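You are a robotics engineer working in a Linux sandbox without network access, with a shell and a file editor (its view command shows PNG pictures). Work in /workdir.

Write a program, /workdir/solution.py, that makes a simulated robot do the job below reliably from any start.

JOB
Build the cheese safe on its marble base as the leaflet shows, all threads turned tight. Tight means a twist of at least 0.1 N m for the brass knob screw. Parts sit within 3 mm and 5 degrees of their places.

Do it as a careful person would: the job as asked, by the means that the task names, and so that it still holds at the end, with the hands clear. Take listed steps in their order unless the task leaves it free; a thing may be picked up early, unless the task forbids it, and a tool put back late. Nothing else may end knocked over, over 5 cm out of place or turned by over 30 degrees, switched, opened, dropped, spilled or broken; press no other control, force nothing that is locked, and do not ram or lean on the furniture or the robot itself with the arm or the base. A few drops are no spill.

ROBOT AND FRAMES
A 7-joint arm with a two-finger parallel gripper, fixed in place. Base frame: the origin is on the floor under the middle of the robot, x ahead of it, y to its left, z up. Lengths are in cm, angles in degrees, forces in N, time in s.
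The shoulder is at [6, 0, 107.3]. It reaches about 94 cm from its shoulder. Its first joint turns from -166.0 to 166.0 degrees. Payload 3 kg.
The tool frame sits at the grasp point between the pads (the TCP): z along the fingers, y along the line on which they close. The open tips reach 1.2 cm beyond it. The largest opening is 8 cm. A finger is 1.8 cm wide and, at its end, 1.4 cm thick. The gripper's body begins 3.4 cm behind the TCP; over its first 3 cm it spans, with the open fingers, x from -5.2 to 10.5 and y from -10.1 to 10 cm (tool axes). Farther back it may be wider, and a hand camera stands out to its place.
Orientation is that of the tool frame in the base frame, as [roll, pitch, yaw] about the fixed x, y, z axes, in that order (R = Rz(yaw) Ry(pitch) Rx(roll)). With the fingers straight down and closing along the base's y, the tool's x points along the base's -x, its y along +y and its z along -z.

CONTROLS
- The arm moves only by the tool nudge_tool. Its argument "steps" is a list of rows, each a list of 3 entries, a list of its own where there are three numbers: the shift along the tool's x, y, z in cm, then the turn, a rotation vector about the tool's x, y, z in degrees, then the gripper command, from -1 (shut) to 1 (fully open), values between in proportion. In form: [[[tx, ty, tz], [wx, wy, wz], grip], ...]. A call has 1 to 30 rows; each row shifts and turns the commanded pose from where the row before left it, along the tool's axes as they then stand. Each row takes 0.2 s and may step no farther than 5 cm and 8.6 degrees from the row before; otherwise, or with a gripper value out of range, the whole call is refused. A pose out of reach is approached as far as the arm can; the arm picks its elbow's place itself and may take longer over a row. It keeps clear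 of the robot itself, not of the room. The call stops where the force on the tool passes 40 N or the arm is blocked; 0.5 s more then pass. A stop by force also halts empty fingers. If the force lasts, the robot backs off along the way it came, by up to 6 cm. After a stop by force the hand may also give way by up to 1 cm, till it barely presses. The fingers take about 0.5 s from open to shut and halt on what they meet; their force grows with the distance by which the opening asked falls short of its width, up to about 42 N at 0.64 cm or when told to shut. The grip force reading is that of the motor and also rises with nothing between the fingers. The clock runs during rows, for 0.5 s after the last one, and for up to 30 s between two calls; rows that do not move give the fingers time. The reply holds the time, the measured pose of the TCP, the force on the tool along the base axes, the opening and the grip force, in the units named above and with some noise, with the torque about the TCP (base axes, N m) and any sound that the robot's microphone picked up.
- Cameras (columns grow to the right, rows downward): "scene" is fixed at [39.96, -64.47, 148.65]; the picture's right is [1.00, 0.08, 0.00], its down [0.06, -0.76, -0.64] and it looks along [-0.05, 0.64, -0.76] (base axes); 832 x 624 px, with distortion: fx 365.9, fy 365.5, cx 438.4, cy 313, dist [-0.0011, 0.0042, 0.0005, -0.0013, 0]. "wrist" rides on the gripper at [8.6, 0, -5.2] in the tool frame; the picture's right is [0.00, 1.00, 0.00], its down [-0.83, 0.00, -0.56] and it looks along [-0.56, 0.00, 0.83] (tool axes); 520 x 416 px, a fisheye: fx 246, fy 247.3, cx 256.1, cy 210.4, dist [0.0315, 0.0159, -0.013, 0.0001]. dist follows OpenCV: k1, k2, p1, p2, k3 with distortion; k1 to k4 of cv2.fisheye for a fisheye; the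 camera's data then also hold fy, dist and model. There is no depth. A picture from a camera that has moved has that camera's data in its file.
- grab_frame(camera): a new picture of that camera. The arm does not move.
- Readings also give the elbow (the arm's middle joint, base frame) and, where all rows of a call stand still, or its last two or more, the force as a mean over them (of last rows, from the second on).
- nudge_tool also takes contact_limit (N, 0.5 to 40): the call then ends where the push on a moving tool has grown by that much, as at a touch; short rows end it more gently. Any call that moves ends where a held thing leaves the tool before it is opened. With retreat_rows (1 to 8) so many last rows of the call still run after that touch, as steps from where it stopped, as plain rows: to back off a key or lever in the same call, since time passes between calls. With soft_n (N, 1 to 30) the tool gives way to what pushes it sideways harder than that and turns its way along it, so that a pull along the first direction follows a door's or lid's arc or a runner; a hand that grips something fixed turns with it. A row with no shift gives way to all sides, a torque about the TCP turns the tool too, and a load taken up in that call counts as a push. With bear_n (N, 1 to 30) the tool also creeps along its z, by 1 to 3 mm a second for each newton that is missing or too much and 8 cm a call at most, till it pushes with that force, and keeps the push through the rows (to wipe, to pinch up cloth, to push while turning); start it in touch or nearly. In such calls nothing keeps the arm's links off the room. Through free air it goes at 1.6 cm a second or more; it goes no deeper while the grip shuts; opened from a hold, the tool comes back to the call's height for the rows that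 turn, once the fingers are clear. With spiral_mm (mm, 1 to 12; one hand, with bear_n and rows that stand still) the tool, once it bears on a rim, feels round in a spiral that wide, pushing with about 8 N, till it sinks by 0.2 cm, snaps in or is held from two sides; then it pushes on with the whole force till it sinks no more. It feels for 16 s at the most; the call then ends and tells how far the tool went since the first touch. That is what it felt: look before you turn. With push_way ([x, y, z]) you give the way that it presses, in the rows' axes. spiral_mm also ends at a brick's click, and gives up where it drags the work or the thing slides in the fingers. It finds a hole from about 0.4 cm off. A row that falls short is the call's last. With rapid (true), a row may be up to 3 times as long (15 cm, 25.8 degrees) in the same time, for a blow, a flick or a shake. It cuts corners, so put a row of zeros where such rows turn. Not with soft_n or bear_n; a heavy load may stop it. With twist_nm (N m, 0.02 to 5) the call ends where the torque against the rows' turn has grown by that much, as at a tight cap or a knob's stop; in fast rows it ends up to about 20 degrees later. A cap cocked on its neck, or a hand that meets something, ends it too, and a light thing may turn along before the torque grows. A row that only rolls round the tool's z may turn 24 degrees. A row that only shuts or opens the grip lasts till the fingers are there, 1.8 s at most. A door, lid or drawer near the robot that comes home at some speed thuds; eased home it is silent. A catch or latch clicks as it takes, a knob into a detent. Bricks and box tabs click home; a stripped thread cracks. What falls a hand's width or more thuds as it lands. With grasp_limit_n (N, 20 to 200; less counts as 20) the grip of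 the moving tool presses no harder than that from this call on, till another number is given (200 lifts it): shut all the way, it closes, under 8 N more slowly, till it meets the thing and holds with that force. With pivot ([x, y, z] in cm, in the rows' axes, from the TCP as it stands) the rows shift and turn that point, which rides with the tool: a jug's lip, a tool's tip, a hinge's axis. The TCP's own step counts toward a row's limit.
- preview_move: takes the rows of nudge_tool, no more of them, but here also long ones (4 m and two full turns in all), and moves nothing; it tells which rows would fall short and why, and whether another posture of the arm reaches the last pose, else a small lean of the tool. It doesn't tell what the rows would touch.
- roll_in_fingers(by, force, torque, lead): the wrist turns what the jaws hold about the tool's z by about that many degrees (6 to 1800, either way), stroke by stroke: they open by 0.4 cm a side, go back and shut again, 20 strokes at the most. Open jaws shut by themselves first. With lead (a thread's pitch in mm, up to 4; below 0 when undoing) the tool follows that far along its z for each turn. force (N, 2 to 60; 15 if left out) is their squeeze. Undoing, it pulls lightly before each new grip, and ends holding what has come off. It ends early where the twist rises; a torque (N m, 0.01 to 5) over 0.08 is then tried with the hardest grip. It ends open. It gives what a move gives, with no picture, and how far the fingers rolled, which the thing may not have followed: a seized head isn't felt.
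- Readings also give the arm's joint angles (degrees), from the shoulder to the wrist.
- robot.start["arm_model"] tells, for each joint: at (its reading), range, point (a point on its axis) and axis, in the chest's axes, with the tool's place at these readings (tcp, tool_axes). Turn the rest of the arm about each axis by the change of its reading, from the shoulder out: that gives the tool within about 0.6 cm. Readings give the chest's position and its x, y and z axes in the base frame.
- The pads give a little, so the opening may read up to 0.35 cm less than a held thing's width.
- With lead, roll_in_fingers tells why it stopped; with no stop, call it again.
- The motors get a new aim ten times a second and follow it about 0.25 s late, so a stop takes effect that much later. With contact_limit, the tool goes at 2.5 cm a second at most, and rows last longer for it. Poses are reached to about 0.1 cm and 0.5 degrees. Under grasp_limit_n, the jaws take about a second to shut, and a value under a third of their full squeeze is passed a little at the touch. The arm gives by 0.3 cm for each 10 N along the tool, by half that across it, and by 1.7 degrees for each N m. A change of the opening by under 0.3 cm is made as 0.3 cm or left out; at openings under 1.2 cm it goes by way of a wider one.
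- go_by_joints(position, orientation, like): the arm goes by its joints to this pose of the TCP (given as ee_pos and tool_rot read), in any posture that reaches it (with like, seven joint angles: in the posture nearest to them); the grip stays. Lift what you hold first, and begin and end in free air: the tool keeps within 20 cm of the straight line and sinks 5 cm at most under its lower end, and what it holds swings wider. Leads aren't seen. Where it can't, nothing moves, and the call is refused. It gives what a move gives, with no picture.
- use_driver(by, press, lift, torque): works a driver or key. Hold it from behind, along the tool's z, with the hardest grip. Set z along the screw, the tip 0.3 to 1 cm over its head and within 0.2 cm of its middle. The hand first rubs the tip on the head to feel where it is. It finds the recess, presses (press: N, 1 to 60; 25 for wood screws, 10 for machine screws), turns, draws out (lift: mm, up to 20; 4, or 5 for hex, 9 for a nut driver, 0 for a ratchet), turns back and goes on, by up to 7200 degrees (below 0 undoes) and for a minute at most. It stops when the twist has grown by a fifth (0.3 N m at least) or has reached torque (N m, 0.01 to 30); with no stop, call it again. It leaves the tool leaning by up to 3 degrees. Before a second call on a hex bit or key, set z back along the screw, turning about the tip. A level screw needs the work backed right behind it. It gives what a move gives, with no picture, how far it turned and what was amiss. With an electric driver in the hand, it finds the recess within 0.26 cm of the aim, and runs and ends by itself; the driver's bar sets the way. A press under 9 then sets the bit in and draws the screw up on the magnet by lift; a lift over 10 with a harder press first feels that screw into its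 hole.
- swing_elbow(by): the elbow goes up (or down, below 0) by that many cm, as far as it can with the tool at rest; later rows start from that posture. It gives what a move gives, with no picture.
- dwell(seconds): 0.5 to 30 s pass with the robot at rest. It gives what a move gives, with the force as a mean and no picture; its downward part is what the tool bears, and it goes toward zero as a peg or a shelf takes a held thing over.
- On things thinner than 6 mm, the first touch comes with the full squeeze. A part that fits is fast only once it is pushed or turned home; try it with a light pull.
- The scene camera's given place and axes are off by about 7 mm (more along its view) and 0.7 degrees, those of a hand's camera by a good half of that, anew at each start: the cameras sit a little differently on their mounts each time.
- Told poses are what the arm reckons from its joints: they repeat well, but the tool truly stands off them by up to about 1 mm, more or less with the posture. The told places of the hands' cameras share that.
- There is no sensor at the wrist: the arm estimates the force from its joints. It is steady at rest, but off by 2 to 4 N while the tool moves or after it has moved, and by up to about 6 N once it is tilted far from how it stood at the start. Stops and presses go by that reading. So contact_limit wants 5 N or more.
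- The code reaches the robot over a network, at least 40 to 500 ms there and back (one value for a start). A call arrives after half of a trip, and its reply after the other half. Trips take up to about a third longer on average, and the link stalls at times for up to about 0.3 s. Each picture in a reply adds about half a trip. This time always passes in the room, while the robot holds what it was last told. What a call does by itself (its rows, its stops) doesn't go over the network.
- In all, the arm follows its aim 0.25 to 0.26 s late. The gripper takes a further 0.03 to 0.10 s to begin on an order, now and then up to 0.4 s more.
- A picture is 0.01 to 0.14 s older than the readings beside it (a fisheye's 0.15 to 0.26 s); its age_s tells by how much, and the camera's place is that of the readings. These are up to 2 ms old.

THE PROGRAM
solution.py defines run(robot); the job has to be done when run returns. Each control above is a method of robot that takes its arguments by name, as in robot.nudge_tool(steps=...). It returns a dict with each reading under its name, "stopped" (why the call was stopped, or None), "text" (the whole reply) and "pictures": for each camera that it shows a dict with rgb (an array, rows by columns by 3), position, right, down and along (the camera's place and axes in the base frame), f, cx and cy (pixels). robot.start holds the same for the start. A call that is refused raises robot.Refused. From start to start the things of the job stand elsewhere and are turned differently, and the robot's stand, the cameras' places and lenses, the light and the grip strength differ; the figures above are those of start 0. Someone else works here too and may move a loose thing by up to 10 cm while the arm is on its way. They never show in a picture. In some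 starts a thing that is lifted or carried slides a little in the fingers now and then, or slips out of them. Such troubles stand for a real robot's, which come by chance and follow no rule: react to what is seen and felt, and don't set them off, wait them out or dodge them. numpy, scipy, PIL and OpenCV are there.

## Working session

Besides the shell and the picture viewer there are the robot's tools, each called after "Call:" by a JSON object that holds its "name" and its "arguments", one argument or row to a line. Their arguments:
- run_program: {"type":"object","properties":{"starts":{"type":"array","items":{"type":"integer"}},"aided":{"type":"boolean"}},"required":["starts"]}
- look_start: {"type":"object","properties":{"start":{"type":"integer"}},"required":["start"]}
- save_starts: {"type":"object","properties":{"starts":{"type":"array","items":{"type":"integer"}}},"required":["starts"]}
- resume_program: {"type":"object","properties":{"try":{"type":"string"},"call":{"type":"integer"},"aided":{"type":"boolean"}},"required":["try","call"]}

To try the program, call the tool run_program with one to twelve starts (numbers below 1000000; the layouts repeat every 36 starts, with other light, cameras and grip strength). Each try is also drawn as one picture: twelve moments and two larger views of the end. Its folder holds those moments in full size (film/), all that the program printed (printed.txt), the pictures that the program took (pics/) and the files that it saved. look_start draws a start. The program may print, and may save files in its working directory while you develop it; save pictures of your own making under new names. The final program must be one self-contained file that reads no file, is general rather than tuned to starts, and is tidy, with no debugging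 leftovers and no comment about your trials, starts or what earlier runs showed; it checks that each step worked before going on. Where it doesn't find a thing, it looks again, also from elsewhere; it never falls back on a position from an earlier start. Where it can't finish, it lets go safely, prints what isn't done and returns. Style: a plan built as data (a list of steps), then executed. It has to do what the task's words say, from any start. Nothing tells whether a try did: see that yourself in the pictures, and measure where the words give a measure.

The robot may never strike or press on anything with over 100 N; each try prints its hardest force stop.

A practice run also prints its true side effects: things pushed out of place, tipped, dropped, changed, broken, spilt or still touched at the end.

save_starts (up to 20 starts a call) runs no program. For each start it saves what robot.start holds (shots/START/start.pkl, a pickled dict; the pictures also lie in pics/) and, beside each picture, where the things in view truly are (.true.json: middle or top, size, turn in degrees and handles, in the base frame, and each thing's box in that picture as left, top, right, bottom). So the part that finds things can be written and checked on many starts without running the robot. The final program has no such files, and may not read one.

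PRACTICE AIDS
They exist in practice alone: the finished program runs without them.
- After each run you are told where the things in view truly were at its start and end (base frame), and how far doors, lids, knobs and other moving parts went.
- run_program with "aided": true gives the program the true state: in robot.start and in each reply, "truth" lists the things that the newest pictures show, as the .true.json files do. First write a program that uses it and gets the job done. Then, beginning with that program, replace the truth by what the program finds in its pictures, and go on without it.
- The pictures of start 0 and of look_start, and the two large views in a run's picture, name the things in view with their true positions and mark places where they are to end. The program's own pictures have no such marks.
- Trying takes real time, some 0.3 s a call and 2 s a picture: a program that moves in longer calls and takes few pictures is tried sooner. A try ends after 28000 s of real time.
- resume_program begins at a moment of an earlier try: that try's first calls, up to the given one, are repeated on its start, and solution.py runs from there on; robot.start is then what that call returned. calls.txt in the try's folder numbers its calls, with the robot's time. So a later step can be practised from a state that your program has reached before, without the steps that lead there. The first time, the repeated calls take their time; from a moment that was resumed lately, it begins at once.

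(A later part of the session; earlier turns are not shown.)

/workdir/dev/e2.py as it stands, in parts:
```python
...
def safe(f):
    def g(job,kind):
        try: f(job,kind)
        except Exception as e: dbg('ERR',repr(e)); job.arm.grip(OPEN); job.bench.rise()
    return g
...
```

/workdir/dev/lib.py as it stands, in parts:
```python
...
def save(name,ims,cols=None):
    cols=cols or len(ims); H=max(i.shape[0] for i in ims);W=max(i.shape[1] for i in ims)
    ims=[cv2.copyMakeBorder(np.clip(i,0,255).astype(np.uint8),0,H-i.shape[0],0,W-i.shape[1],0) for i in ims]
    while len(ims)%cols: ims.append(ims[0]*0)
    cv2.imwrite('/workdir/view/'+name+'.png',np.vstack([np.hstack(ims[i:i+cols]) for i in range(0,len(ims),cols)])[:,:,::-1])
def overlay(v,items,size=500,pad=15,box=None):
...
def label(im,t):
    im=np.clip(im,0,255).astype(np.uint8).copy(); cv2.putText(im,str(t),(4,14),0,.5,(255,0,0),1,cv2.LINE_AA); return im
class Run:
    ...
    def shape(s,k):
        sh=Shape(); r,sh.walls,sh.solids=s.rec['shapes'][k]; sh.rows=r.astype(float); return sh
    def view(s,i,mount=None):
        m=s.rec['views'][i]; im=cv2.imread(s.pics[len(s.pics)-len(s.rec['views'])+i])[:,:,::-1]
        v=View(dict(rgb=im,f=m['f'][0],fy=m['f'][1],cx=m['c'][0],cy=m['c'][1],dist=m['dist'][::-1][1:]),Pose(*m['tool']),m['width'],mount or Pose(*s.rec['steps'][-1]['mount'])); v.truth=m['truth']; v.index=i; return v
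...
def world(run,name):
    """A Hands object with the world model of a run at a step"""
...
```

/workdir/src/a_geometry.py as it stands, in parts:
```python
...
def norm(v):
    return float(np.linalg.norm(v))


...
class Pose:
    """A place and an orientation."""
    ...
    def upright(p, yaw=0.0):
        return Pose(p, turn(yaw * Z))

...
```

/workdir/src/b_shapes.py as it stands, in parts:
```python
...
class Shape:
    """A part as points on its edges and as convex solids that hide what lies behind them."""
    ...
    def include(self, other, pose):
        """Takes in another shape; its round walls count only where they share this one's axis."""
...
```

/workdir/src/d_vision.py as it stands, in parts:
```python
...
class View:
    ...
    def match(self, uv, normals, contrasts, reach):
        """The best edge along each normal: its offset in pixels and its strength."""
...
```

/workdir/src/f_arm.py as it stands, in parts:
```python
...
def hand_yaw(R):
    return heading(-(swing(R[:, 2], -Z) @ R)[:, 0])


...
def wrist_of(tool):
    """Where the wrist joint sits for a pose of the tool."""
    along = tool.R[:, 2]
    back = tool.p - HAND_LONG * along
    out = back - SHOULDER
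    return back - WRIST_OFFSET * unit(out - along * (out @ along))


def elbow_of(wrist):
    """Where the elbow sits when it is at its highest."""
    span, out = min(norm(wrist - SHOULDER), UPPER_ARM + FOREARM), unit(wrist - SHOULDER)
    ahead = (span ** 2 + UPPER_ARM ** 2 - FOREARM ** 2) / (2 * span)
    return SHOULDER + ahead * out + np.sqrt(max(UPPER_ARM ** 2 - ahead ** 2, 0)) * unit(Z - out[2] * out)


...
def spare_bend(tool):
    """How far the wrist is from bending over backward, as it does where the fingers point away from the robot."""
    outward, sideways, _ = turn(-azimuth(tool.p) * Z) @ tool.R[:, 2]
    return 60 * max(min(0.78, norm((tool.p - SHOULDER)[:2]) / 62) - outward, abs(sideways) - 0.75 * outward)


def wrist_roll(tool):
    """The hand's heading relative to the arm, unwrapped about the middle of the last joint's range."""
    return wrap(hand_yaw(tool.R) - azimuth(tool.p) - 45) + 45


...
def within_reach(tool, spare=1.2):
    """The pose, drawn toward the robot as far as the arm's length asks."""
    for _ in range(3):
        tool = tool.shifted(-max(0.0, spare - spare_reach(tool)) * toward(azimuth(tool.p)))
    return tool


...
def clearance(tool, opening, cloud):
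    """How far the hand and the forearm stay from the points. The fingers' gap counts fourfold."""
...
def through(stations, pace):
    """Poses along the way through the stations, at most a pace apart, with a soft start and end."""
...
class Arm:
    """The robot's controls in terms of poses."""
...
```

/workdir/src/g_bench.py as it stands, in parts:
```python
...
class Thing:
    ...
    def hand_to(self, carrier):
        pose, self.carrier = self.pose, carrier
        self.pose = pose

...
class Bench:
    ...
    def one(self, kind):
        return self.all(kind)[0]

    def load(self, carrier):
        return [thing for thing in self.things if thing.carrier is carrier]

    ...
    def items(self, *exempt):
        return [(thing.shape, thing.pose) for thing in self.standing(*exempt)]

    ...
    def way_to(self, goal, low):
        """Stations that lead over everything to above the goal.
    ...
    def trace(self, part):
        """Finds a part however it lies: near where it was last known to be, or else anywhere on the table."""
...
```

```bash
cd /workdir && cat > /tmp/x.py <<'E'
exec(open('/workdir/dev/drops.py').read())
R=Run('065_start50')
ims=[label(overlay(R.view(i),[],380),i) for i in (167,168,169,170)]
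save('t',ims,4)
for i in (167,168,169): print([ (t['name'][:12],t['centre'],t['yaw'],t['tilt']) for t in R.rec['views'][i]['truth'] if 'roof' in t['name'] or 'base' in t['name']], R.rec['views'][i]['tool'][0].round(1))
E
python3 /tmp/x.py; sed -n 1,140p src/f_arm.py; grep -n "^50[0-2]" runs/065_start50/calls.txt | cut -c1-300
```

```text
[('marble base', [40.4, 54.4, 82.1], 141.0, 0), ('green safe r', [31.6, 83.7, 75.4], -134.0, 0)] [30.5 80.9 80.3]
[('marble base', [38.5, 48.6, 82.1], 145.0, 0), ('green safe r', [49.6, 51.4, 98.0], -33.0, 12)] [49.  51.6 99.8]
[('marble base', [38.5, 48.6, 82.1], 145.0, 0), ('green safe r', [32.2, 56.0, 104.8], 37.0, 45)] [ 31.5  54.8 106. ]


# --------------------------------------------------------------------------------------- arm

SHOULDER = np.array([6.0, 0.0, 107.3])
UPPER_ARM, FOREARM, HAND_LONG, WRIST_OFFSET, LINK_RADIUS = 32.65, 39.25, 20.7, 8.8, 5.8
DOWN = np.diag([-1.0, 1.0, -1.0])
OPEN, TIP, FINGER_HALF = 8.0, 1.2, 0.9
HAND_BOXES = np.array([[(-2.4, -10.4, -10), (2.4, 10.4, -3.4)],      # palm
                       [(0, -1.5, -10), (10.5, 1.5, -4.8)],          # camera
                       [(-5.3, -3.0, -10), (0, 3.0, -4.5)],          # its counterpart
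                       [(-3.7, -10.2, -16), (3.7, 0, -10)]])         # the lug on the flange


class Trouble(Exception):
    """A step did not go as planned."""


def azimuth(p):
    return heading(p - SHOULDER)


def around(distance, angle, z):
    """The point at that distance and azimuth from the shoulder, and at that height."""
    return SHOULDER * (1, 1, 0) + distance * toward(angle) + z * Z


def pointing(yaw, tilt=0.0):
    """Fingers down with the camera behind the given heading, then tipped toward that heading."""
    return turn(yaw * Z) @ DOWN @ turn(-tilt * Y)


def hand_yaw(R):
    return heading(-(swing(R[:, 2], -Z) @ R)[:, 0])


def tilt_of(tool):
    return angle_between(tool.R[:, 2], -Z)


def wrist_of(tool):
    """Where the wrist joint sits for a pose of the tool."""
    along = tool.R[:, 2]
    back = tool.p - HAND_LONG * along
    out = back - SHOULDER
    return back - WRIST_OFFSET * unit(out - along * (out @ along))


def elbow_of(wrist):
    """Where the elbow sits when it is at its highest."""
    span, out = min(norm(wrist - SHOULDER), UPPER_ARM + FOREARM), unit(wrist - SHOULDER)
    ahead = (span ** 2 + UPPER_ARM ** 2 - FOREARM ** 2) / (2 * span)
    return SHOULDER + ahead * out + np.sqrt(max(UPPER_ARM ** 2 - ahead ** 2, 0)) * unit(Z - out[2] * out)


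def spare_reach(tool):
    return UPPER_ARM + FOREARM - norm(wrist_of(tool) - SHOULDER)


def lack_of_reach(points):
    """By how much the farthest of the points is too far for a hand that points straight down."""
    return 0.4 - min(spare_reach(Pose(point, DOWN)) for point in points)


def spare_bend(tool):
    """How far the wrist is from bending over backward, as it does where the fingers point away from the robot."""
    outward, sideways, _ = turn(-azimuth(tool.p) * Z) @ tool.R[:, 2]
    return 60 * max(min(0.78, norm((tool.p - SHOULDER)[:2]) / 62) - outward, abs(sideways) - 0.75 * outward)


def wrist_roll(tool):
    """The hand's heading relative to the arm, unwrapped about the middle of the last joint's range."""
    return wrap(hand_yaw(tool.R) - azimuth(tool.p) - 45) + 45


def spare_roll(tool):
    return 164 - abs(wrist_roll(tool) - 45) - 0.6 * max(0.0, tilt_of(tool) - 15)


def within_reach(tool, spare=1.2):
    """The pose, drawn toward the robot as far as the arm's length asks."""
    for _ in range(3):
        tool = tool.shifted(-max(0.0, spare - spare_reach(tool)) * toward(azimuth(tool.p)))
    return tool


def finger_boxes(opening):
    inner = opening / 2
    return np.array([[(-half, a, low), (half, b, high)]
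                     for half, thick, low, high in ((FINGER_HALF, 1.4, -TIP, TIP), (1.1, 2.7, -3.4, -TIP))
                     for a, b in ((inner, inner + thick), (-inner - thick, -inner))])


def cloud_of(boxes):
    shape = Shape()
    for low, high in boxes:
        shape.block(low, high)
    return shape.cloud


BODY_CLOUD = cloud_of(HAND_BOXES)


@cache
def finger_cloud(opening):
    return cloud_of(finger_boxes(opening))


def hand_cloud(opening):
    return np.vstack([BODY_CLOUD, finger_cloud(opening)])


def clearance(tool, opening, cloud):
    """How far the hand and the forearm stay from the points. The fingers' gap counts fourfold."""
    cloud = cloud[np.abs(cloud[:, :2] - tool.p[:2]).max(1) < 35]
    if not len(cloud):
        return 20.0
    local = tool.inverse()(cloud)

    def gap(beyond):
        return (np.linalg.norm(np.maximum(beyond, 0), axis=1) + np.minimum(beyond.max(1), 0)).min(initial=20)

    close = local[np.abs(local).max(1) < 9]
    gaps = [gap(np.maximum(low - local, local - high)) for low, high in HAND_BOXES]
    gaps += [4 * gap(np.maximum(low - close, close - high)) for low, high in finger_boxes(opening)]
    gaps.append(gap(np.c_[np.hypot(local[:, 0], local[:, 1]) - 5.3, np.abs(local[:, 2] + 18.5) - 8.7]))

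    wrist = wrist_of(tool)
    elbow = elbow_of(wrist)
    fork = wrist + 7.5 * unit(np.cross(wrist - elbow, tool.R[:, 2]))
    for a, b in ((wrist, elbow), (fork, elbow), (wrist, fork)):
        share = np.clip((cloud - a) @ (b - a) / norm(b - a) ** 2, 0, 1)
        gaps.append(np.linalg.norm(cloud - a - share[:, None] * (b - a), axis=1).min() - LINK_RADIUS)
    return min(gaps)


def eased(length, pace, first, last):
    """Shares of a way, in steps that grow from first to pace and shrink again to last."""
    rising, falling = [], []
    while sum(rising) + sum(falling) < length or not falling:
500:500 1071.8 s nudge_tool
501:501 1078.9 s nudge_tool
502:502 1084.5 s nudge_tool
```

View /workdir/view/t.png

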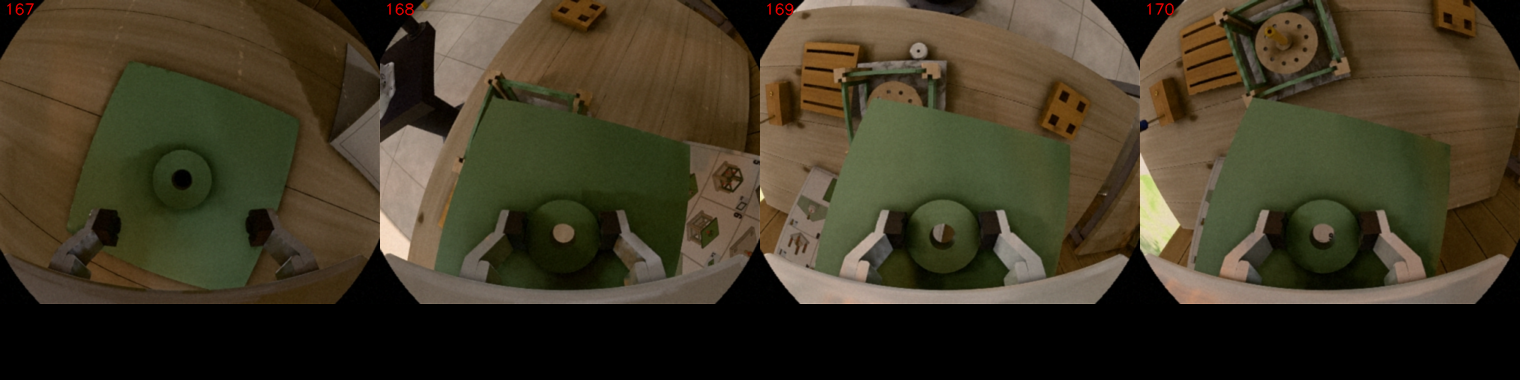

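```bash
cd /workdir && sed -n 140,265p src/f_arm.py; grep -n "class FakeArm" -A14 dev/lib.py; grep -n "^def world" -A10 dev/lib.py; ls runs/065_start50 runs/065_start50/film
```

```text
    while sum(rising) + sum(falling) < length or not falling:
        up, down = min(pace, first * 1.8 ** len(rising)), min(pace, last * 1.8 ** len(falling))
        if down <= up or not falling:
            falling.append(down)
        else:
            rising.append(up)
    steps = np.array(rising + falling[::-1])
    return np.cumsum(steps) / steps.sum()


def station_of(pose):
    """A pose of the tool as numbers that can be blended: its place, its heading and its tilt."""
    yaw = hand_yaw(pose.R)
    return np.r_[pose.p, yaw, turn_of(pointing(yaw).T @ pose.R)]


def pose_at(station):
    return Pose(station[:3], pointing(station[3]) @ turn(station[4:]))


def through(stations, pace):
    """Poses along the way through the stations, at most a pace apart, with a soft start and end."""
    legs = np.diff(stations, axis=0)
    turns = np.abs(legs[:, 3]) + np.linalg.norm(legs[:, 4:], axis=1)
    marks = np.r_[0, np.cumsum(np.maximum(np.linalg.norm(legs[:, :3], axis=1), turns * pace / 7.5) + 1e-6)]
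    stops = marks[-1] * eased(marks[-1], pace, min(0.7, pace), min(0.3, pace))
    return [pose_at(station) for station in np.array([np.interp(stops, marks, c) for c in np.transpose(stations)]).T]


def straight(start, end, pace):
    a, b = station_of(start), station_of(end)
    b[3] = a[3] + wrap(b[3] - a[3])
    return through([a, b], pace)


def skewed(tool, skew):
    """A pose of the tool with the small lean, about the arm's line and across it, that its joints do not tell."""
    return Pose(tool.p, turn(turn(azimuth(tool.p) * Z) @ np.r_[skew, 0]) @ tool.R)


class Arm:
    """The robot's controls in terms of poses."""

    def __init__(self, robot):
        self.robot, self.opening, self.last_view, self.skew = robot, OPEN, None, np.zeros(2)
        self.note(robot.start)
        self.told_mount = self.mount = self.pose.inverse() @ told_camera(robot.start["pictures"]["wrist"])

    def note(self, reply, aim=None, pressing=False):
        """Takes over a reply. The aim is the commanded pose, which the arm follows in small jumps."""
        told = Pose(reply["ee_pos"], Rotation.from_euler("xyz", reply["tool_rot"], degrees=True).as_matrix())
        self.pose = skewed(told, self.skew)
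        self.width, self.stopped = reply["width"], reply["stopped"]
        self.last_joint, self.elbow = reply["joint angles"][6], reply["elbow"]
        if aim is None or self.stopped:
            self.aim = self.pose
        elif pressing:
            self.aim = aim
        else:
            self.aim = Pose(self.pose.p + np.clip(aim.p - self.pose.p, -0.08, 0.08),
                            turn(np.clip(turn_of(aim.R @ self.pose.R.T), -0.33, 0.33)) @ self.pose.R)
        dbg_reply(reply)

    def follow(self, path, pressing=False, opening=None, **options):
        """Goes through the poses and then rests, with a new opening if one is given; tells whether it got there."""
        poses, grips = [self.aim, *path], [self.opening] * len(path)
        self.opening = self.opening if opening is None else float(np.clip(opening, 0, OPEN))
        poses, grips = poses + [poses[-1]] * 3, grips + [self.opening] * 3
        for i in range(0, len(grips), 30):
            batch = poses[i:i + 31]
            told = [skewed(pose, -self.skew) for pose in batch]
            steps = [a.inverse() @ b for a, b in zip(told, told[1:])]
            rows = [[s.p.tolist(), turn_of(s.R).tolist(), 2 * grip / OPEN - 1] for s, grip in zip(steps, grips[i:])]
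            self.note(self.robot.nudge_tool(steps=rows, **options), batch[-1], pressing)
            if "left the tool" in (self.stopped or ""):
                raise Trouble("it slipped out of the fingers")
            if self.stopped:
                return False
        return True

    def go(self, path, **options):
        """A move that expects to meet nothing."""
        if not self.follow(path, **options):
            raise Trouble(f"the arm was stopped ({self.stopped})")

    def move(self, goal, pace=2.0):
        self.go(straight(self.aim, goal, pace))

    def creep(self, goal, limit=9.0):
        """A slow move among things that expects to meet nothing."""
        spare = min(1.2, spare_reach(self.aim), spare_reach(goal))
        self.go([within_reach(pose, spare) for pose in straight(self.aim, goal, 1.5)], contact_limit=limit)

    def feel(self, goal, limit=6.0, pace=0.2):
        """A slow straight move that ends at a touch; tells whether it got to the goal."""
        return self.follow(straight(self.aim, goal, pace), pressing=True, contact_limit=limit)

    def feel_round(self, force):
        """Bears down on what the tool touches, and feels in a spiral for where it sinks in."""
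        self.follow([], bear_n=force, spiral_mm=5, push_way=(-self.pose.R[2]).tolist())

    def stations_to(self, goal):
        """The present station and the goal's, turned the way round that the last joint can go."""
        a, b = station_of(self.aim), station_of(goal)
        rolled = wrap(wrist_roll(self.aim) + self.last_joint) - self.last_joint
        b[3] = a[3] + wrist_roll(goal) + azimuth(goal.p) - rolled - azimuth(self.aim.p)
        return a, b

    def raise_elbow(self):
        """Brings the elbow back up if it has swivelled aside."""
        sag = elbow_of(wrist_of(self.pose))[2] - self.elbow[2]
        if sag > 4 and tilt_of(self.pose) < 30:
            dbg("elbow", sag)
            self.note(self.robot.swing_elbow(by=sag), self.aim)

    def lift(self, by, limit=15.0):
        self.creep(within_reach(self.aim.raised(by), 0.3), limit)

    def grip(self, opening):
        self.follow([], True, opening)

    def picture(self):
        picture = self.robot.grab_frame(camera="wrist")["pictures"]["wrist"]
        self.pose = skewed(Pose(self.pose.p, told_camera(picture).R @ self.told_mount.R.T), self.skew)
        self.last_view = View(picture, self.pose, self.width, self.mount)
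        return self.last_view
55:class FakeArm:
56-    pose=aim=Pose([40,30,100],DOWN); width=opening=8.0
57-def table_of(R,st):
58-    if isinstance(st['table'][2],tuple): return Pose(*st['table'][2])
59-    import json,os
60-    f='/workdir/dev/tables.pkl'; T=pickle.load(open(f,'rb')) if os.path.exists(f) else {}; s=int(R.dir.split('start')[-1])%36
61-    if s not in T:
62-        R=Run(sorted(d for d in glob.glob(f'/workdir/runs/02[5-9]_start{s}') if len(glob.glob(d+'/pics/*_wrist.png'))>25)[0].split('/')[-1]); arm=FakeArm(); arm.mount=Pose(*st['mount']); b=Bench(arm); b.table_z,b.table_tint=st['table'][:2]
63-        b.find_table(b.chart([R.view(i) for i in range(13)])); T[s]=(b.table.p,b.table.R); pickle.dump(T,open(f,'wb'))
64-    return Pose(*T[s])
65-def world(run,name):
66-    """A Hands object with the world model of a run at a step"""
67-    R=Run(run); st=[s for s in R.rec['steps'] if s['name'].startswith(name)][-1]; arm=FakeArm(); arm.mount=Pose(*st['mount']); b=Bench(arm); b.table_z,b.table_tint=st['table'][:2]; b.table=table_of(R,st)
68-    b.things=[Thing(k,Pose(*p)) for k,p,_ in st['things']]
69-    for t,(_,_,c) in zip(b.things,st['things']): t.carrier=None if c is None else arm if c<0 else b.things[c]
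65:def world(run,name):
66-    """A Hands object with the world model of a run at a step"""
67-    R=Run(run); st=[s for s in R.rec['steps'] if s['name'].startswith(name)][-1]; arm=FakeArm(); arm.mount=Pose(*st['mount']); b=Bench(arm); b.table_z,b.table_tint=st['table'][:2]; b.table=table_of(R,st)
68-    b.things=[Thing(k,Pose(*p)) for k,p,_ in st['things']]
69-    for t,(_,_,c) in zip(b.things,st['things']): t.carrier=None if c is None else arm if c<0 else b.things[c]
70-    for t,(l,f,c,h) in zip(b.things,st.get('extra',[])):
71-        t.lost,t.fallen=l,f; t.home=h and Seat(b.things[h[0]],Pose(*h[1]),h[2],h[3])
72-        if c: t.colours=np.zeros(np.prod(BINS),np.float32); t.colours[c[0]]=c[1]
73-    return R,b,Hands(b)
74-def explain(h,tool,opening,others):
75-    gaps={}
runs/065_start50:
calls.txt
film
film.png
pics
printed.txt
rec.pkl
solution.py
trace.txt

runs/065_start50/film:
00_0s.png
01_58s.png
02_113s.png
03_195s.png
04_310s.png
05_487s.png
06_679s.png
07_936s.png
08_1155s.png
09_1433s.png
10_1678s.png
11_2062s.png
```

```bash
cd /workdir && cat > /tmp/x.py <<'E'
exec(open('/workdir/dev/drops.py').read())
np.set_printoptions(precision=1,suppress=True,linewidth=170)
R=Run('065_start50'); R.rec['steps']=[s for s in R.rec['steps'] if '#' not in s['name']]
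import types
_Run=Run
def Run(x): return R
R,b,h=world('065_start50','put on the roof'); arm=b.arm
roof=b.one('roof'); roof.pose=Pose.upright([31.61,83.67,74.04],46.05)
def P(p,rpy): return Pose(p,Rotation.from_euler('xyz',rpy,degrees=True).as_matrix())
arm.pose=arm.aim=P([31.66,83.61,76.87],[180,-40.1,66]); arm.width=4.29; roof.hand_to(arm)
arm.last_joint=-(wrist_roll(arm.aim)); arm.stations_to=types.MethodType(Arm.stations_to,arm)
goal=P([49.02,51.6,92.9],[180,-40.4,161.8])
print(wrist_roll(arm.aim),wrist_roll(goal))
path=[within_reach(p,1.2) for p in through(b.way_to(goal,False),2)]
base=b.one('base'); safe=Shape()
for t in [base]+b.load(base): safe.include(t.shape,t.pose)
for i,p in enumerate(path):
    c=(p@roof.place)(roof.shape.cloud); w=wrist_of(p)
    print(i,p.p,'yaw%.0f'%hand_yaw(p.R),'roof gap %.1f'%cKDTree(safe.cloud).query(c)[0].min(),'arm %.1f'%clearance(p,4.3,safe.cloud),'wrist',w,'elbow',elbow_of(w),'bend %.0f'%spare_bend(p))
E
python3 /tmp/x.py
```

```text
173.061306974721 -68.38132524197971
0 [31.7 83.6 77.6] yaw-114 roof gap 7.6 arm 3.0 wrist [25.3 64.6 87.9] elbow [ 15.3  31.3 105.9] bend 8
1 [31.7 83.6 78.8] yaw-114 roof gap 7.6 arm 3.8 wrist [25.3 64.7 89.1] elbow [ 15.3  31.3 107.2] bend 8
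2 [31.5 83.  79.9] yaw-117 roof gap 7.6 arm 4.6 wrist [24.9 64.2 90.3] elbow [ 15.2  31.3 109.3] bend 9
3 [31.2 81.7 79.9] yaw-125 roof gap 7.3 arm 5.1 wrist [23.9 63.4 90.8] elbow [ 14.8  31.2 111.3] bend 10
4 [31.  80.4 79.9] yaw-132 roof gap 6.4 arm 5.4 wrist [22.9 62.9 91.4] elbow [ 14.4  31.1 112.8] bend 12
5 [30.9 79.2 79.9] yaw-139 roof gap 5.1 arm 5.1 wrist [21.9 62.6 92.1] elbow [ 13.9  31.  114. ] bend 14
6 [30.8 78.  79.9] yaw-147 roof gap 3.5 arm 4.4 wrist [20.9 62.5 92.8] elbow [ 13.4  30.9 114.8] bend 17
7 [30.8 77.8 81.5] yaw-148 roof gap 3.9 arm 4.3 wrist [20.6 62.5 94.5] elbow [ 13.2  30.6 116.1] bend 17
8 [30.8 77.  82.1] yaw-153 roof gap 3.3 arm 4.1 wrist [20.  62.6 95.5] elbow [ 12.8  30.5 116.8] bend 20
9 [30.8 76.8 83.6] yaw-155 roof gap 2.9 arm 4.2 wrist [19.7 62.7 97.1] elbow [ 12.6  30.2 117.9] bend 20
10 [30.8 76.8 85.6] yaw-155 roof gap 2.8 arm 4.9 wrist [19.5 62.7 98.9] elbow [ 12.4  29.8 119.1] bend 20
11 [30.8 76.8 87.5] yaw-155 roof gap 2.9 arm 6.0 wrist [ 19.4  62.7 100.8] elbow [ 12.3  29.3 120.2] bend 20
12 [30.8 76.8 89.5] yaw-155 roof gap 2.8 arm 7.1 wrist [ 19.3  62.7 102.7] elbow [ 12.1  28.9 121.3] bend 20
13 [30.8 76.8 91.5] yaw-155 roof gap 3.4 arm 8.4 wrist [ 19.2  62.7 104.6] elbow [ 12.   28.4 122.2] bend 20
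14 [30.9 76.4 92.7] yaw-158 roof gap 3.6 arm 9.5 wrist [ 18.8  62.8 105.9] elbow [ 11.7  28.1 122.9] bend 22
15 [31.  75.3 92.7] yaw-165 roof gap 3.0 arm 10.3 wrist [ 18.1  63.2 106.5] elbow [ 11.4  28.2 122.9] bend 25
16 [31.3 74.3 92.7] yaw-172 roof gap 3.0 arm 10.6 wrist [ 17.6  63.8 107.1] elbow [ 11.1  28.3 122.7] bend 29
17 [31.5 73.3 92.7] yaw-180 roof gap 3.0 arm 10.9 wrist [ 17.3  64.4 107.7] elbow [ 11.   28.6 122.3] bend 34
18 [31.9 72.3 92.7] yaw173 roof gap 3.0 arm 11.0 wrist [ 17.2  65.2 108.2] elbow [ 11.   28.9 121.7] bend 38
19 [32.3 71.4 92.7] yaw166 roof gap 3.0 arm 11.1 wrist [ 17.5  66.  108.7] elbow [ 11.1  29.3 120.8] bend 43
20 [32.7 70.5 92.7] yaw158 roof gap 3.0 arm 11.3 wrist [ 17.9  66.9 109.2] elbow [ 11.3  29.7 119.8] bend 47
21 [33.2 69.6 92.7] yaw151 roof gap 3.0 arm 11.5 wrist [ 18.7  67.8 109.7] elbow [ 11.7  30.2 118.4] bend 52
22 [33.8 68.7 92.7] yaw144 roof gap 3.0 arm 11.6 wrist [ 19.7  68.6 110.2] elbow [ 12.1  30.7 116.6] bend 56
23 [34.2 67.5 92.7] yaw136 roof gap 3.0 arm 10.9 wrist [ 20.9  69.  110.7] elbow [ 12.7  30.9 115.3] bend 61
24 [34.4 65.7 92.7] yaw129 roof gap 3.0 arm 9.7 wrist [ 22.   68.8 111.2] elbow [ 13.2  30.8 115.6] bend 65
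25 [34.6 64.5 93.3] yaw124 roof gap 1.6 arm 9.3 wrist [ 22.9  68.5 112.1] elbow [ 13.5  30.6 116. ] bend 67
26 [34.5 64.4 95.2] yaw124 roof gap 2.7 arm 10.9 wrist [ 22.7  68.4 114. ] elbow [ 13.4  30.3 116.8] bend 67
27 [34.6 63.3 96. ] yaw120 roof gap 3.0 arm 11.0 wrist [ 23.6  68.  115. ] elbow [ 13.8  30.1 117.3] bend 70
28 [34.9 61.7 96. ] yaw112 roof gap 3.0 arm 10.4 wrist [ 25.3  67.5 115.5] elbow [ 14.5  29.8 117.5] bend 73
29 [35.2 60.2 96. ] yaw105 roof gap 3.0 arm 9.8 wrist [ 27.1  66.9 115.9] elbow [ 15.3  29.5 117.7] bend 76
30 [35.6 58.9 96. ] yaw98 roof gap 3.0 arm 9.3 wrist [ 29.2  66.2 116.3] elbow [ 16.2  29.2 117.8] bend 79
31 [36.  57.7 96. ] yaw90 roof gap 3.0 arm 9.2 wrist [ 31.5  65.3 116.7] elbow [ 17.2  28.7 118. ] bend 81
32 [36.5 56.6 96. ] yaw83 roof gap 3.0 arm 8.5 wrist [ 33.9  64.3 117. ] elbow [ 18.2  28.3 118.1] bend 83
33 [37.  55.7 96. ] yaw76 roof gap 3.0 arm 7.8 wrist [ 36.3  63.1 117.3] elbow [ 19.3  27.7 118.3] bend 84
34 [37.7 55.  96. ] yaw68 roof gap 3.0 arm 7.4 wrist [ 38.9  61.8 117.4] elbow [ 20.4  27.1 118.3] bend 85
35 [38.4 54.4 96. ] yaw61 roof gap 3.0 arm 7.2 wrist [ 41.4  60.3 117.5] elbow [ 21.5  26.5 118.4] bend 86
36 [39.2 53.9 96. ] yaw54 roof gap 3.0 arm 7.2 wrist [ 43.9  58.8 117.5] elbow [ 22.6  25.8 118.3] bend 85
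37 [40.2 53.6 96. ] yaw46 roof gap 3.1 arm 7.3 wrist [ 46.3  57.2 117.3] elbow [ 23.7  25.1 118.3] bend 85
38 [41.2 53.4 96. ] yaw39 roof gap 3.0 arm 7.6 wrist [ 48.6  55.6 117.1] elbow [ 24.7  24.4 118.2] bend 84
39 [42.3 53.4 96. ] yaw32 roof gap 3.0 arm 8.2 wrist [ 50.7  53.9 116.9] elbow [ 25.7  23.7 118.1] bend 82
40 [43.6 53.5 96. ] yaw24 roof gap 3.0 arm 9.0 wrist [ 52.7  52.3 116.5] elbow [ 26.6  23.  117.9] bend 80
41 [44.9 53.7 96. ] yaw17 roof gap 3.0 arm 9.2 wrist [ 54.5  50.7 116.1] elbow [ 27.4  22.4 117.8] bend 78
42 [46.3 54.1 96. ] yaw10 roof gap 3.0 arm 9.3 wrist [ 56.1  49.2 115.7] elbow [ 28.1  21.7 117.6] bend 75
43 [47.5 54.  96. ] yaw2 roof gap 3.0 arm 9.5 wrist [ 57.1  47.4 115.3] elbow [ 28.4  20.8 118.8] bend 72
44 [48.1 53.1 96. ] yaw-5 roof gap 3.1 arm 9.8 wrist [ 57.2  44.8 114.8] elbow [ 28.1  19.4 121.5] bend 68
45 [48.6 52.4 96. ] yaw-12 roof gap 3.0 arm 10.2 wrist [ 57.1  42.7 114.4] elbow [ 27.8  18.2 123.4] bend 65
46 [48.8 52.  96. ] yaw-15 roof gap 3.0 arm 10.4 wrist [ 57.   41.5 114.2] elbow [ 27.6  17.6 124.4] bend 63
47 [48.9 51.7 96. ] yaw-17 roof gap 3.0 arm 10.5 wrist [ 56.8  40.9 114. ] elbow [ 27.4  17.2 124.9] bend 62
48 [49.  51.6 96. ] yaw-18 roof gap 3.0 arm 10.6 wrist [ 56.8  40.5 114. ] elbow [ 27.4  17.  125.2] bend 61
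```

```bash
cd /workdir && python3 - <<'E'
import re,glob
for f in sorted(glob.glob('/workdir/runs/05[0278]_start*/trace.txt')+glob.glob('/workdir/runs/06[135]_start*/trace.txt')):
    step='';slid=False;out=[];held=False
    for l in open(f):
        if l.startswith('STEP'): step=l[5:].split(' call')[0]; slid=False; held=False
        if l.startswith('slide ') or l.startswith('TROUBLE'): slid=True
        if l.startswith('width'): held=True
        if l.startswith('MOVED') and not slid: out.append(l.split()[1]+'@'+step[:18]+('*' if held else ''))
        if l.startswith('find again') and not slid and not any(o.startswith(l.split()[2]+'@') for o in out): out.append('?'+l.split()[2]+'@'+step[:18]+('*' if held else ''))
    if out: print(f.split('/')[-2][4:],'; '.join(dict.fromkeys(out)))
E
grep "fit.* base" runs/065_start50/trace.txt | awk '{split($0,a,"q"); print}' | tail -42 | cut -c1-130 | sed 's/  */ /g' | awk '$0 ~ /q0\.[5-9]|q1/' | head
```

```text
start13 shelf@slide the shelf ov; ?base@put on the roof*
start15 ?base@put on the roof*
start18 ?base@put on the roof*
start22 base@find the base
start23 sleeve@slide the sleeve o*; ?rack@slide in panel 3
start27 sleeve@slide the sleeve o
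start25 knob@put on the knob*
start28 shelf@slide the shelf ov*
start32 knob@put on the knob*
start35 knob@slide in panel 1*; roof@put on the roof*; driver@take the hand away
start36 ?stand@see how the posts ; roof@put on the roof
start37 knob@put on the knob
start39 ?stand@see how the posts 
start43 base@set post 4*; rack@set post 4*; block@set post 4*
start44 base@find the base
start48 ?knob@put on the knob
start50 ?stand@see how the posts ; roof@put on the roof; base@put on the roof*; knob@put on the roof*
start54 base@find the base
 fit 176 base [148] q0.80 n724 [-0. -0.02 -0.01 0. 0. 0.1 ] | [40.4 54.44 74.03] 51.89 T [-0. 0.04 0.01] -89 tilt
 fit 179 base [149] q0.77 n685 [-0.01 -0.02 -0.01 0. 0. 0.03] | [40.39 54.43 74.03] 51.93 T [-0.01 0.03 0.01] -89 tilt
 fit 185 base [154] q0.86 n735 [ 0.05 0.01 0. 0. 0. -0.05] | [40.44 54.44 74.04] 51.88 T [0.04 0.04 0.02] -89 tilt 0
 fit 188 base [155] q0.85 n705 [ 0. -0. 0.01 0. 0. 0.02] | [40.44 54.44 74.05] 51.9 T [0.04 0.04 0.03] -89 tilt 0
 fit 191 base [158] q0.82 n899 [-0.04 0.02 -0.01 0. 0. -0.12] | [40.4 54.46 74.03] 51.77 T [-0. 0.06 0.01] -89 tilt
 fit 274 base [209, 210, 208, 216] q0.58 n24 [-0.25 0.08 0. 0. 0. 1.36] | [74. 52.33 74.04] 83.13 T [35.5 3.73 
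 fit 284 base [232, 231, 233] q1.00 n1 [-0.01 0.05 0. 0. 0. 0.27] | [82.99 72.05 74.04] 98.4 T [53.79 11.85 0.02] -
 fit 286 base [237, 236, 235] q1.00 n2 [-0.19 1.35 0. 0. 0. 2.77] | [86.56 65.6 74.04] 126.17 T [57.36 5.4 0.02]
 fit 289 base [240, 239, 241] q1.00 n31 [-1.19 -0.47 0. 0. 0. -4.73] | [84.06 66.03 74.04] 126.44 T [54.86 5.83 0.02
 fit 296 base [251, 250, 252, 248] q0.58 n3416 [-0.92 0.8 0. 0. 0. 1.24] | [29.08 60.3 74.04] 147.68 T [-0.12 0.1
```

```bash
cd /workdir && python3 - <<'E'
import re,glob,numpy as np,collections
S=collections.defaultdict(list); W=collections.defaultdict(list)
for f in sorted(glob.glob('/workdir/runs/05[0278]_start*/trace.txt')+glob.glob('/workdir/runs/06[135]_start*/trace.txt')):
    buf=[]
    for l in open(f):
        m=re.match(r'\s+fit \d+  (\w+) \[([^\]]*)\] q([\d.]+) n(\d+).*?(?:T \[([^\]]*)\].*)?$',l.rstrip())
        if m: buf.append(m)
        elif l.startswith('find ') and not l.startswith('find again'):
            k=l.split()[1]
            for m in buf[-3:]:
                if m.group(1)==k and m.group(5):
                    e=np.linalg.norm(np.array(m.group(5).split(),float)[:2]); (S if e<1 else W)[k].append((float(m.group(3)),int(m.group(4))))
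            buf=[]
        elif not l.startswith(' '): buf=[]
for k in S:
    a=np.array(S[k]); print(k,len(a),'q',np.sort(a[:,0])[:6],'n',np.sort(a[:,1])[:4].astype(int),'| wrong',sorted(W[k])[-5:])
E
python3 - <<'E'
import re,glob,numpy as np,collections
S=collections.defaultdict(list)
for f in sorted(glob.glob('/workdir/runs/06[135]_start*/trace.txt')):
    for l in open(f):
        m=re.match(r'\s+fit \d+  (\w+) \[(\d+)\] q([\d.]+) n(\d+).*?T \[([^\]]*)\]',l.rstrip())
        if m and np.linalg.norm(np.array(m.group(5).split(),float)[:2])<.3 and not f.endswith('54/trace.txt'): S[m.group(1)].append(float(m.group(3)))
for k,a in S.items(): print(k,len(a),np.percentile(a,[0,2,5,10,25,50]).round(2))
E
```

```text
base 62 q [0.38 0.51 0.54 0.57 0.58 0.79] n [245 252 271 287] | wrong [(0.55, 33), (0.58, 24), (1.0, 1), (1.0, 2), (1.0, 31)]
roof 55 q [0.41 0.58 0.85 0.85 0.9  0.91] n [528 528 627 635] | wrong [(0.37, 679)]
rack 33 q [0.62 0.73 0.78 0.82 0.82 0.84] n [328 348 354 368] | wrong [(0.61, 388), (0.62, 366), (0.64, 376), (0.66, 390), (0.83, 325)]
stand 70 q [0.62 0.68 0.72 0.73 0.73 0.73] n [240 240 241 241] | wrong [(0.57, 255), (0.57, 255), (0.58, 255), (0.6, 253), (0.6, 255)]
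shelf 53 q [0.7  0.86 0.87 0.88 0.89 0.89] n [312 389 408 408] | wrong []
block 54 q [0.65 0.67 0.69 0.69 0.74 0.75] n [184 184 184 184] | wrong [(0.38, 525), (0.39, 524)]
knob 47 q [0.56 0.61 0.62 0.62 0.63 0.64] n [298 300 302 357] | wrong [(0.3, 392), (0.41, 186), (0.46, 225), (0.52, 83)]
sleeve 45 q [0.72 0.72 0.77 0.8  0.8  0.81] n [268 298 300 323] | wrong [(0.36, 288)]
base 887 [0.58 0.71 0.76 0.79 0.84 0.88]
sleeve 69 [0.79 0.81 0.85 0.87 0.9  0.93]
shelf 69 [0.76 0.8  0.81 0.83 0.85 0.98]
stand 283 [0.63 0.67 0.7  0.75 0.88 0.97]
post 93 [0.75 0.8  0.81 0.83 0.87 0.91]
rack 195 [0.77 0.8  0.87 0.89 0.96 0.99]
panel 91 [0.32 0.32 0.35 0.63 0.94 0.98]
roof 63 [0.79 0.87 0.91 0.93 0.95 0.98]
knob 65 [0.54 0.62 0.64 0.66 0.74 0.85]
block 170 [0.56 0.63 0.66 0.69 0.75 0.82]
```

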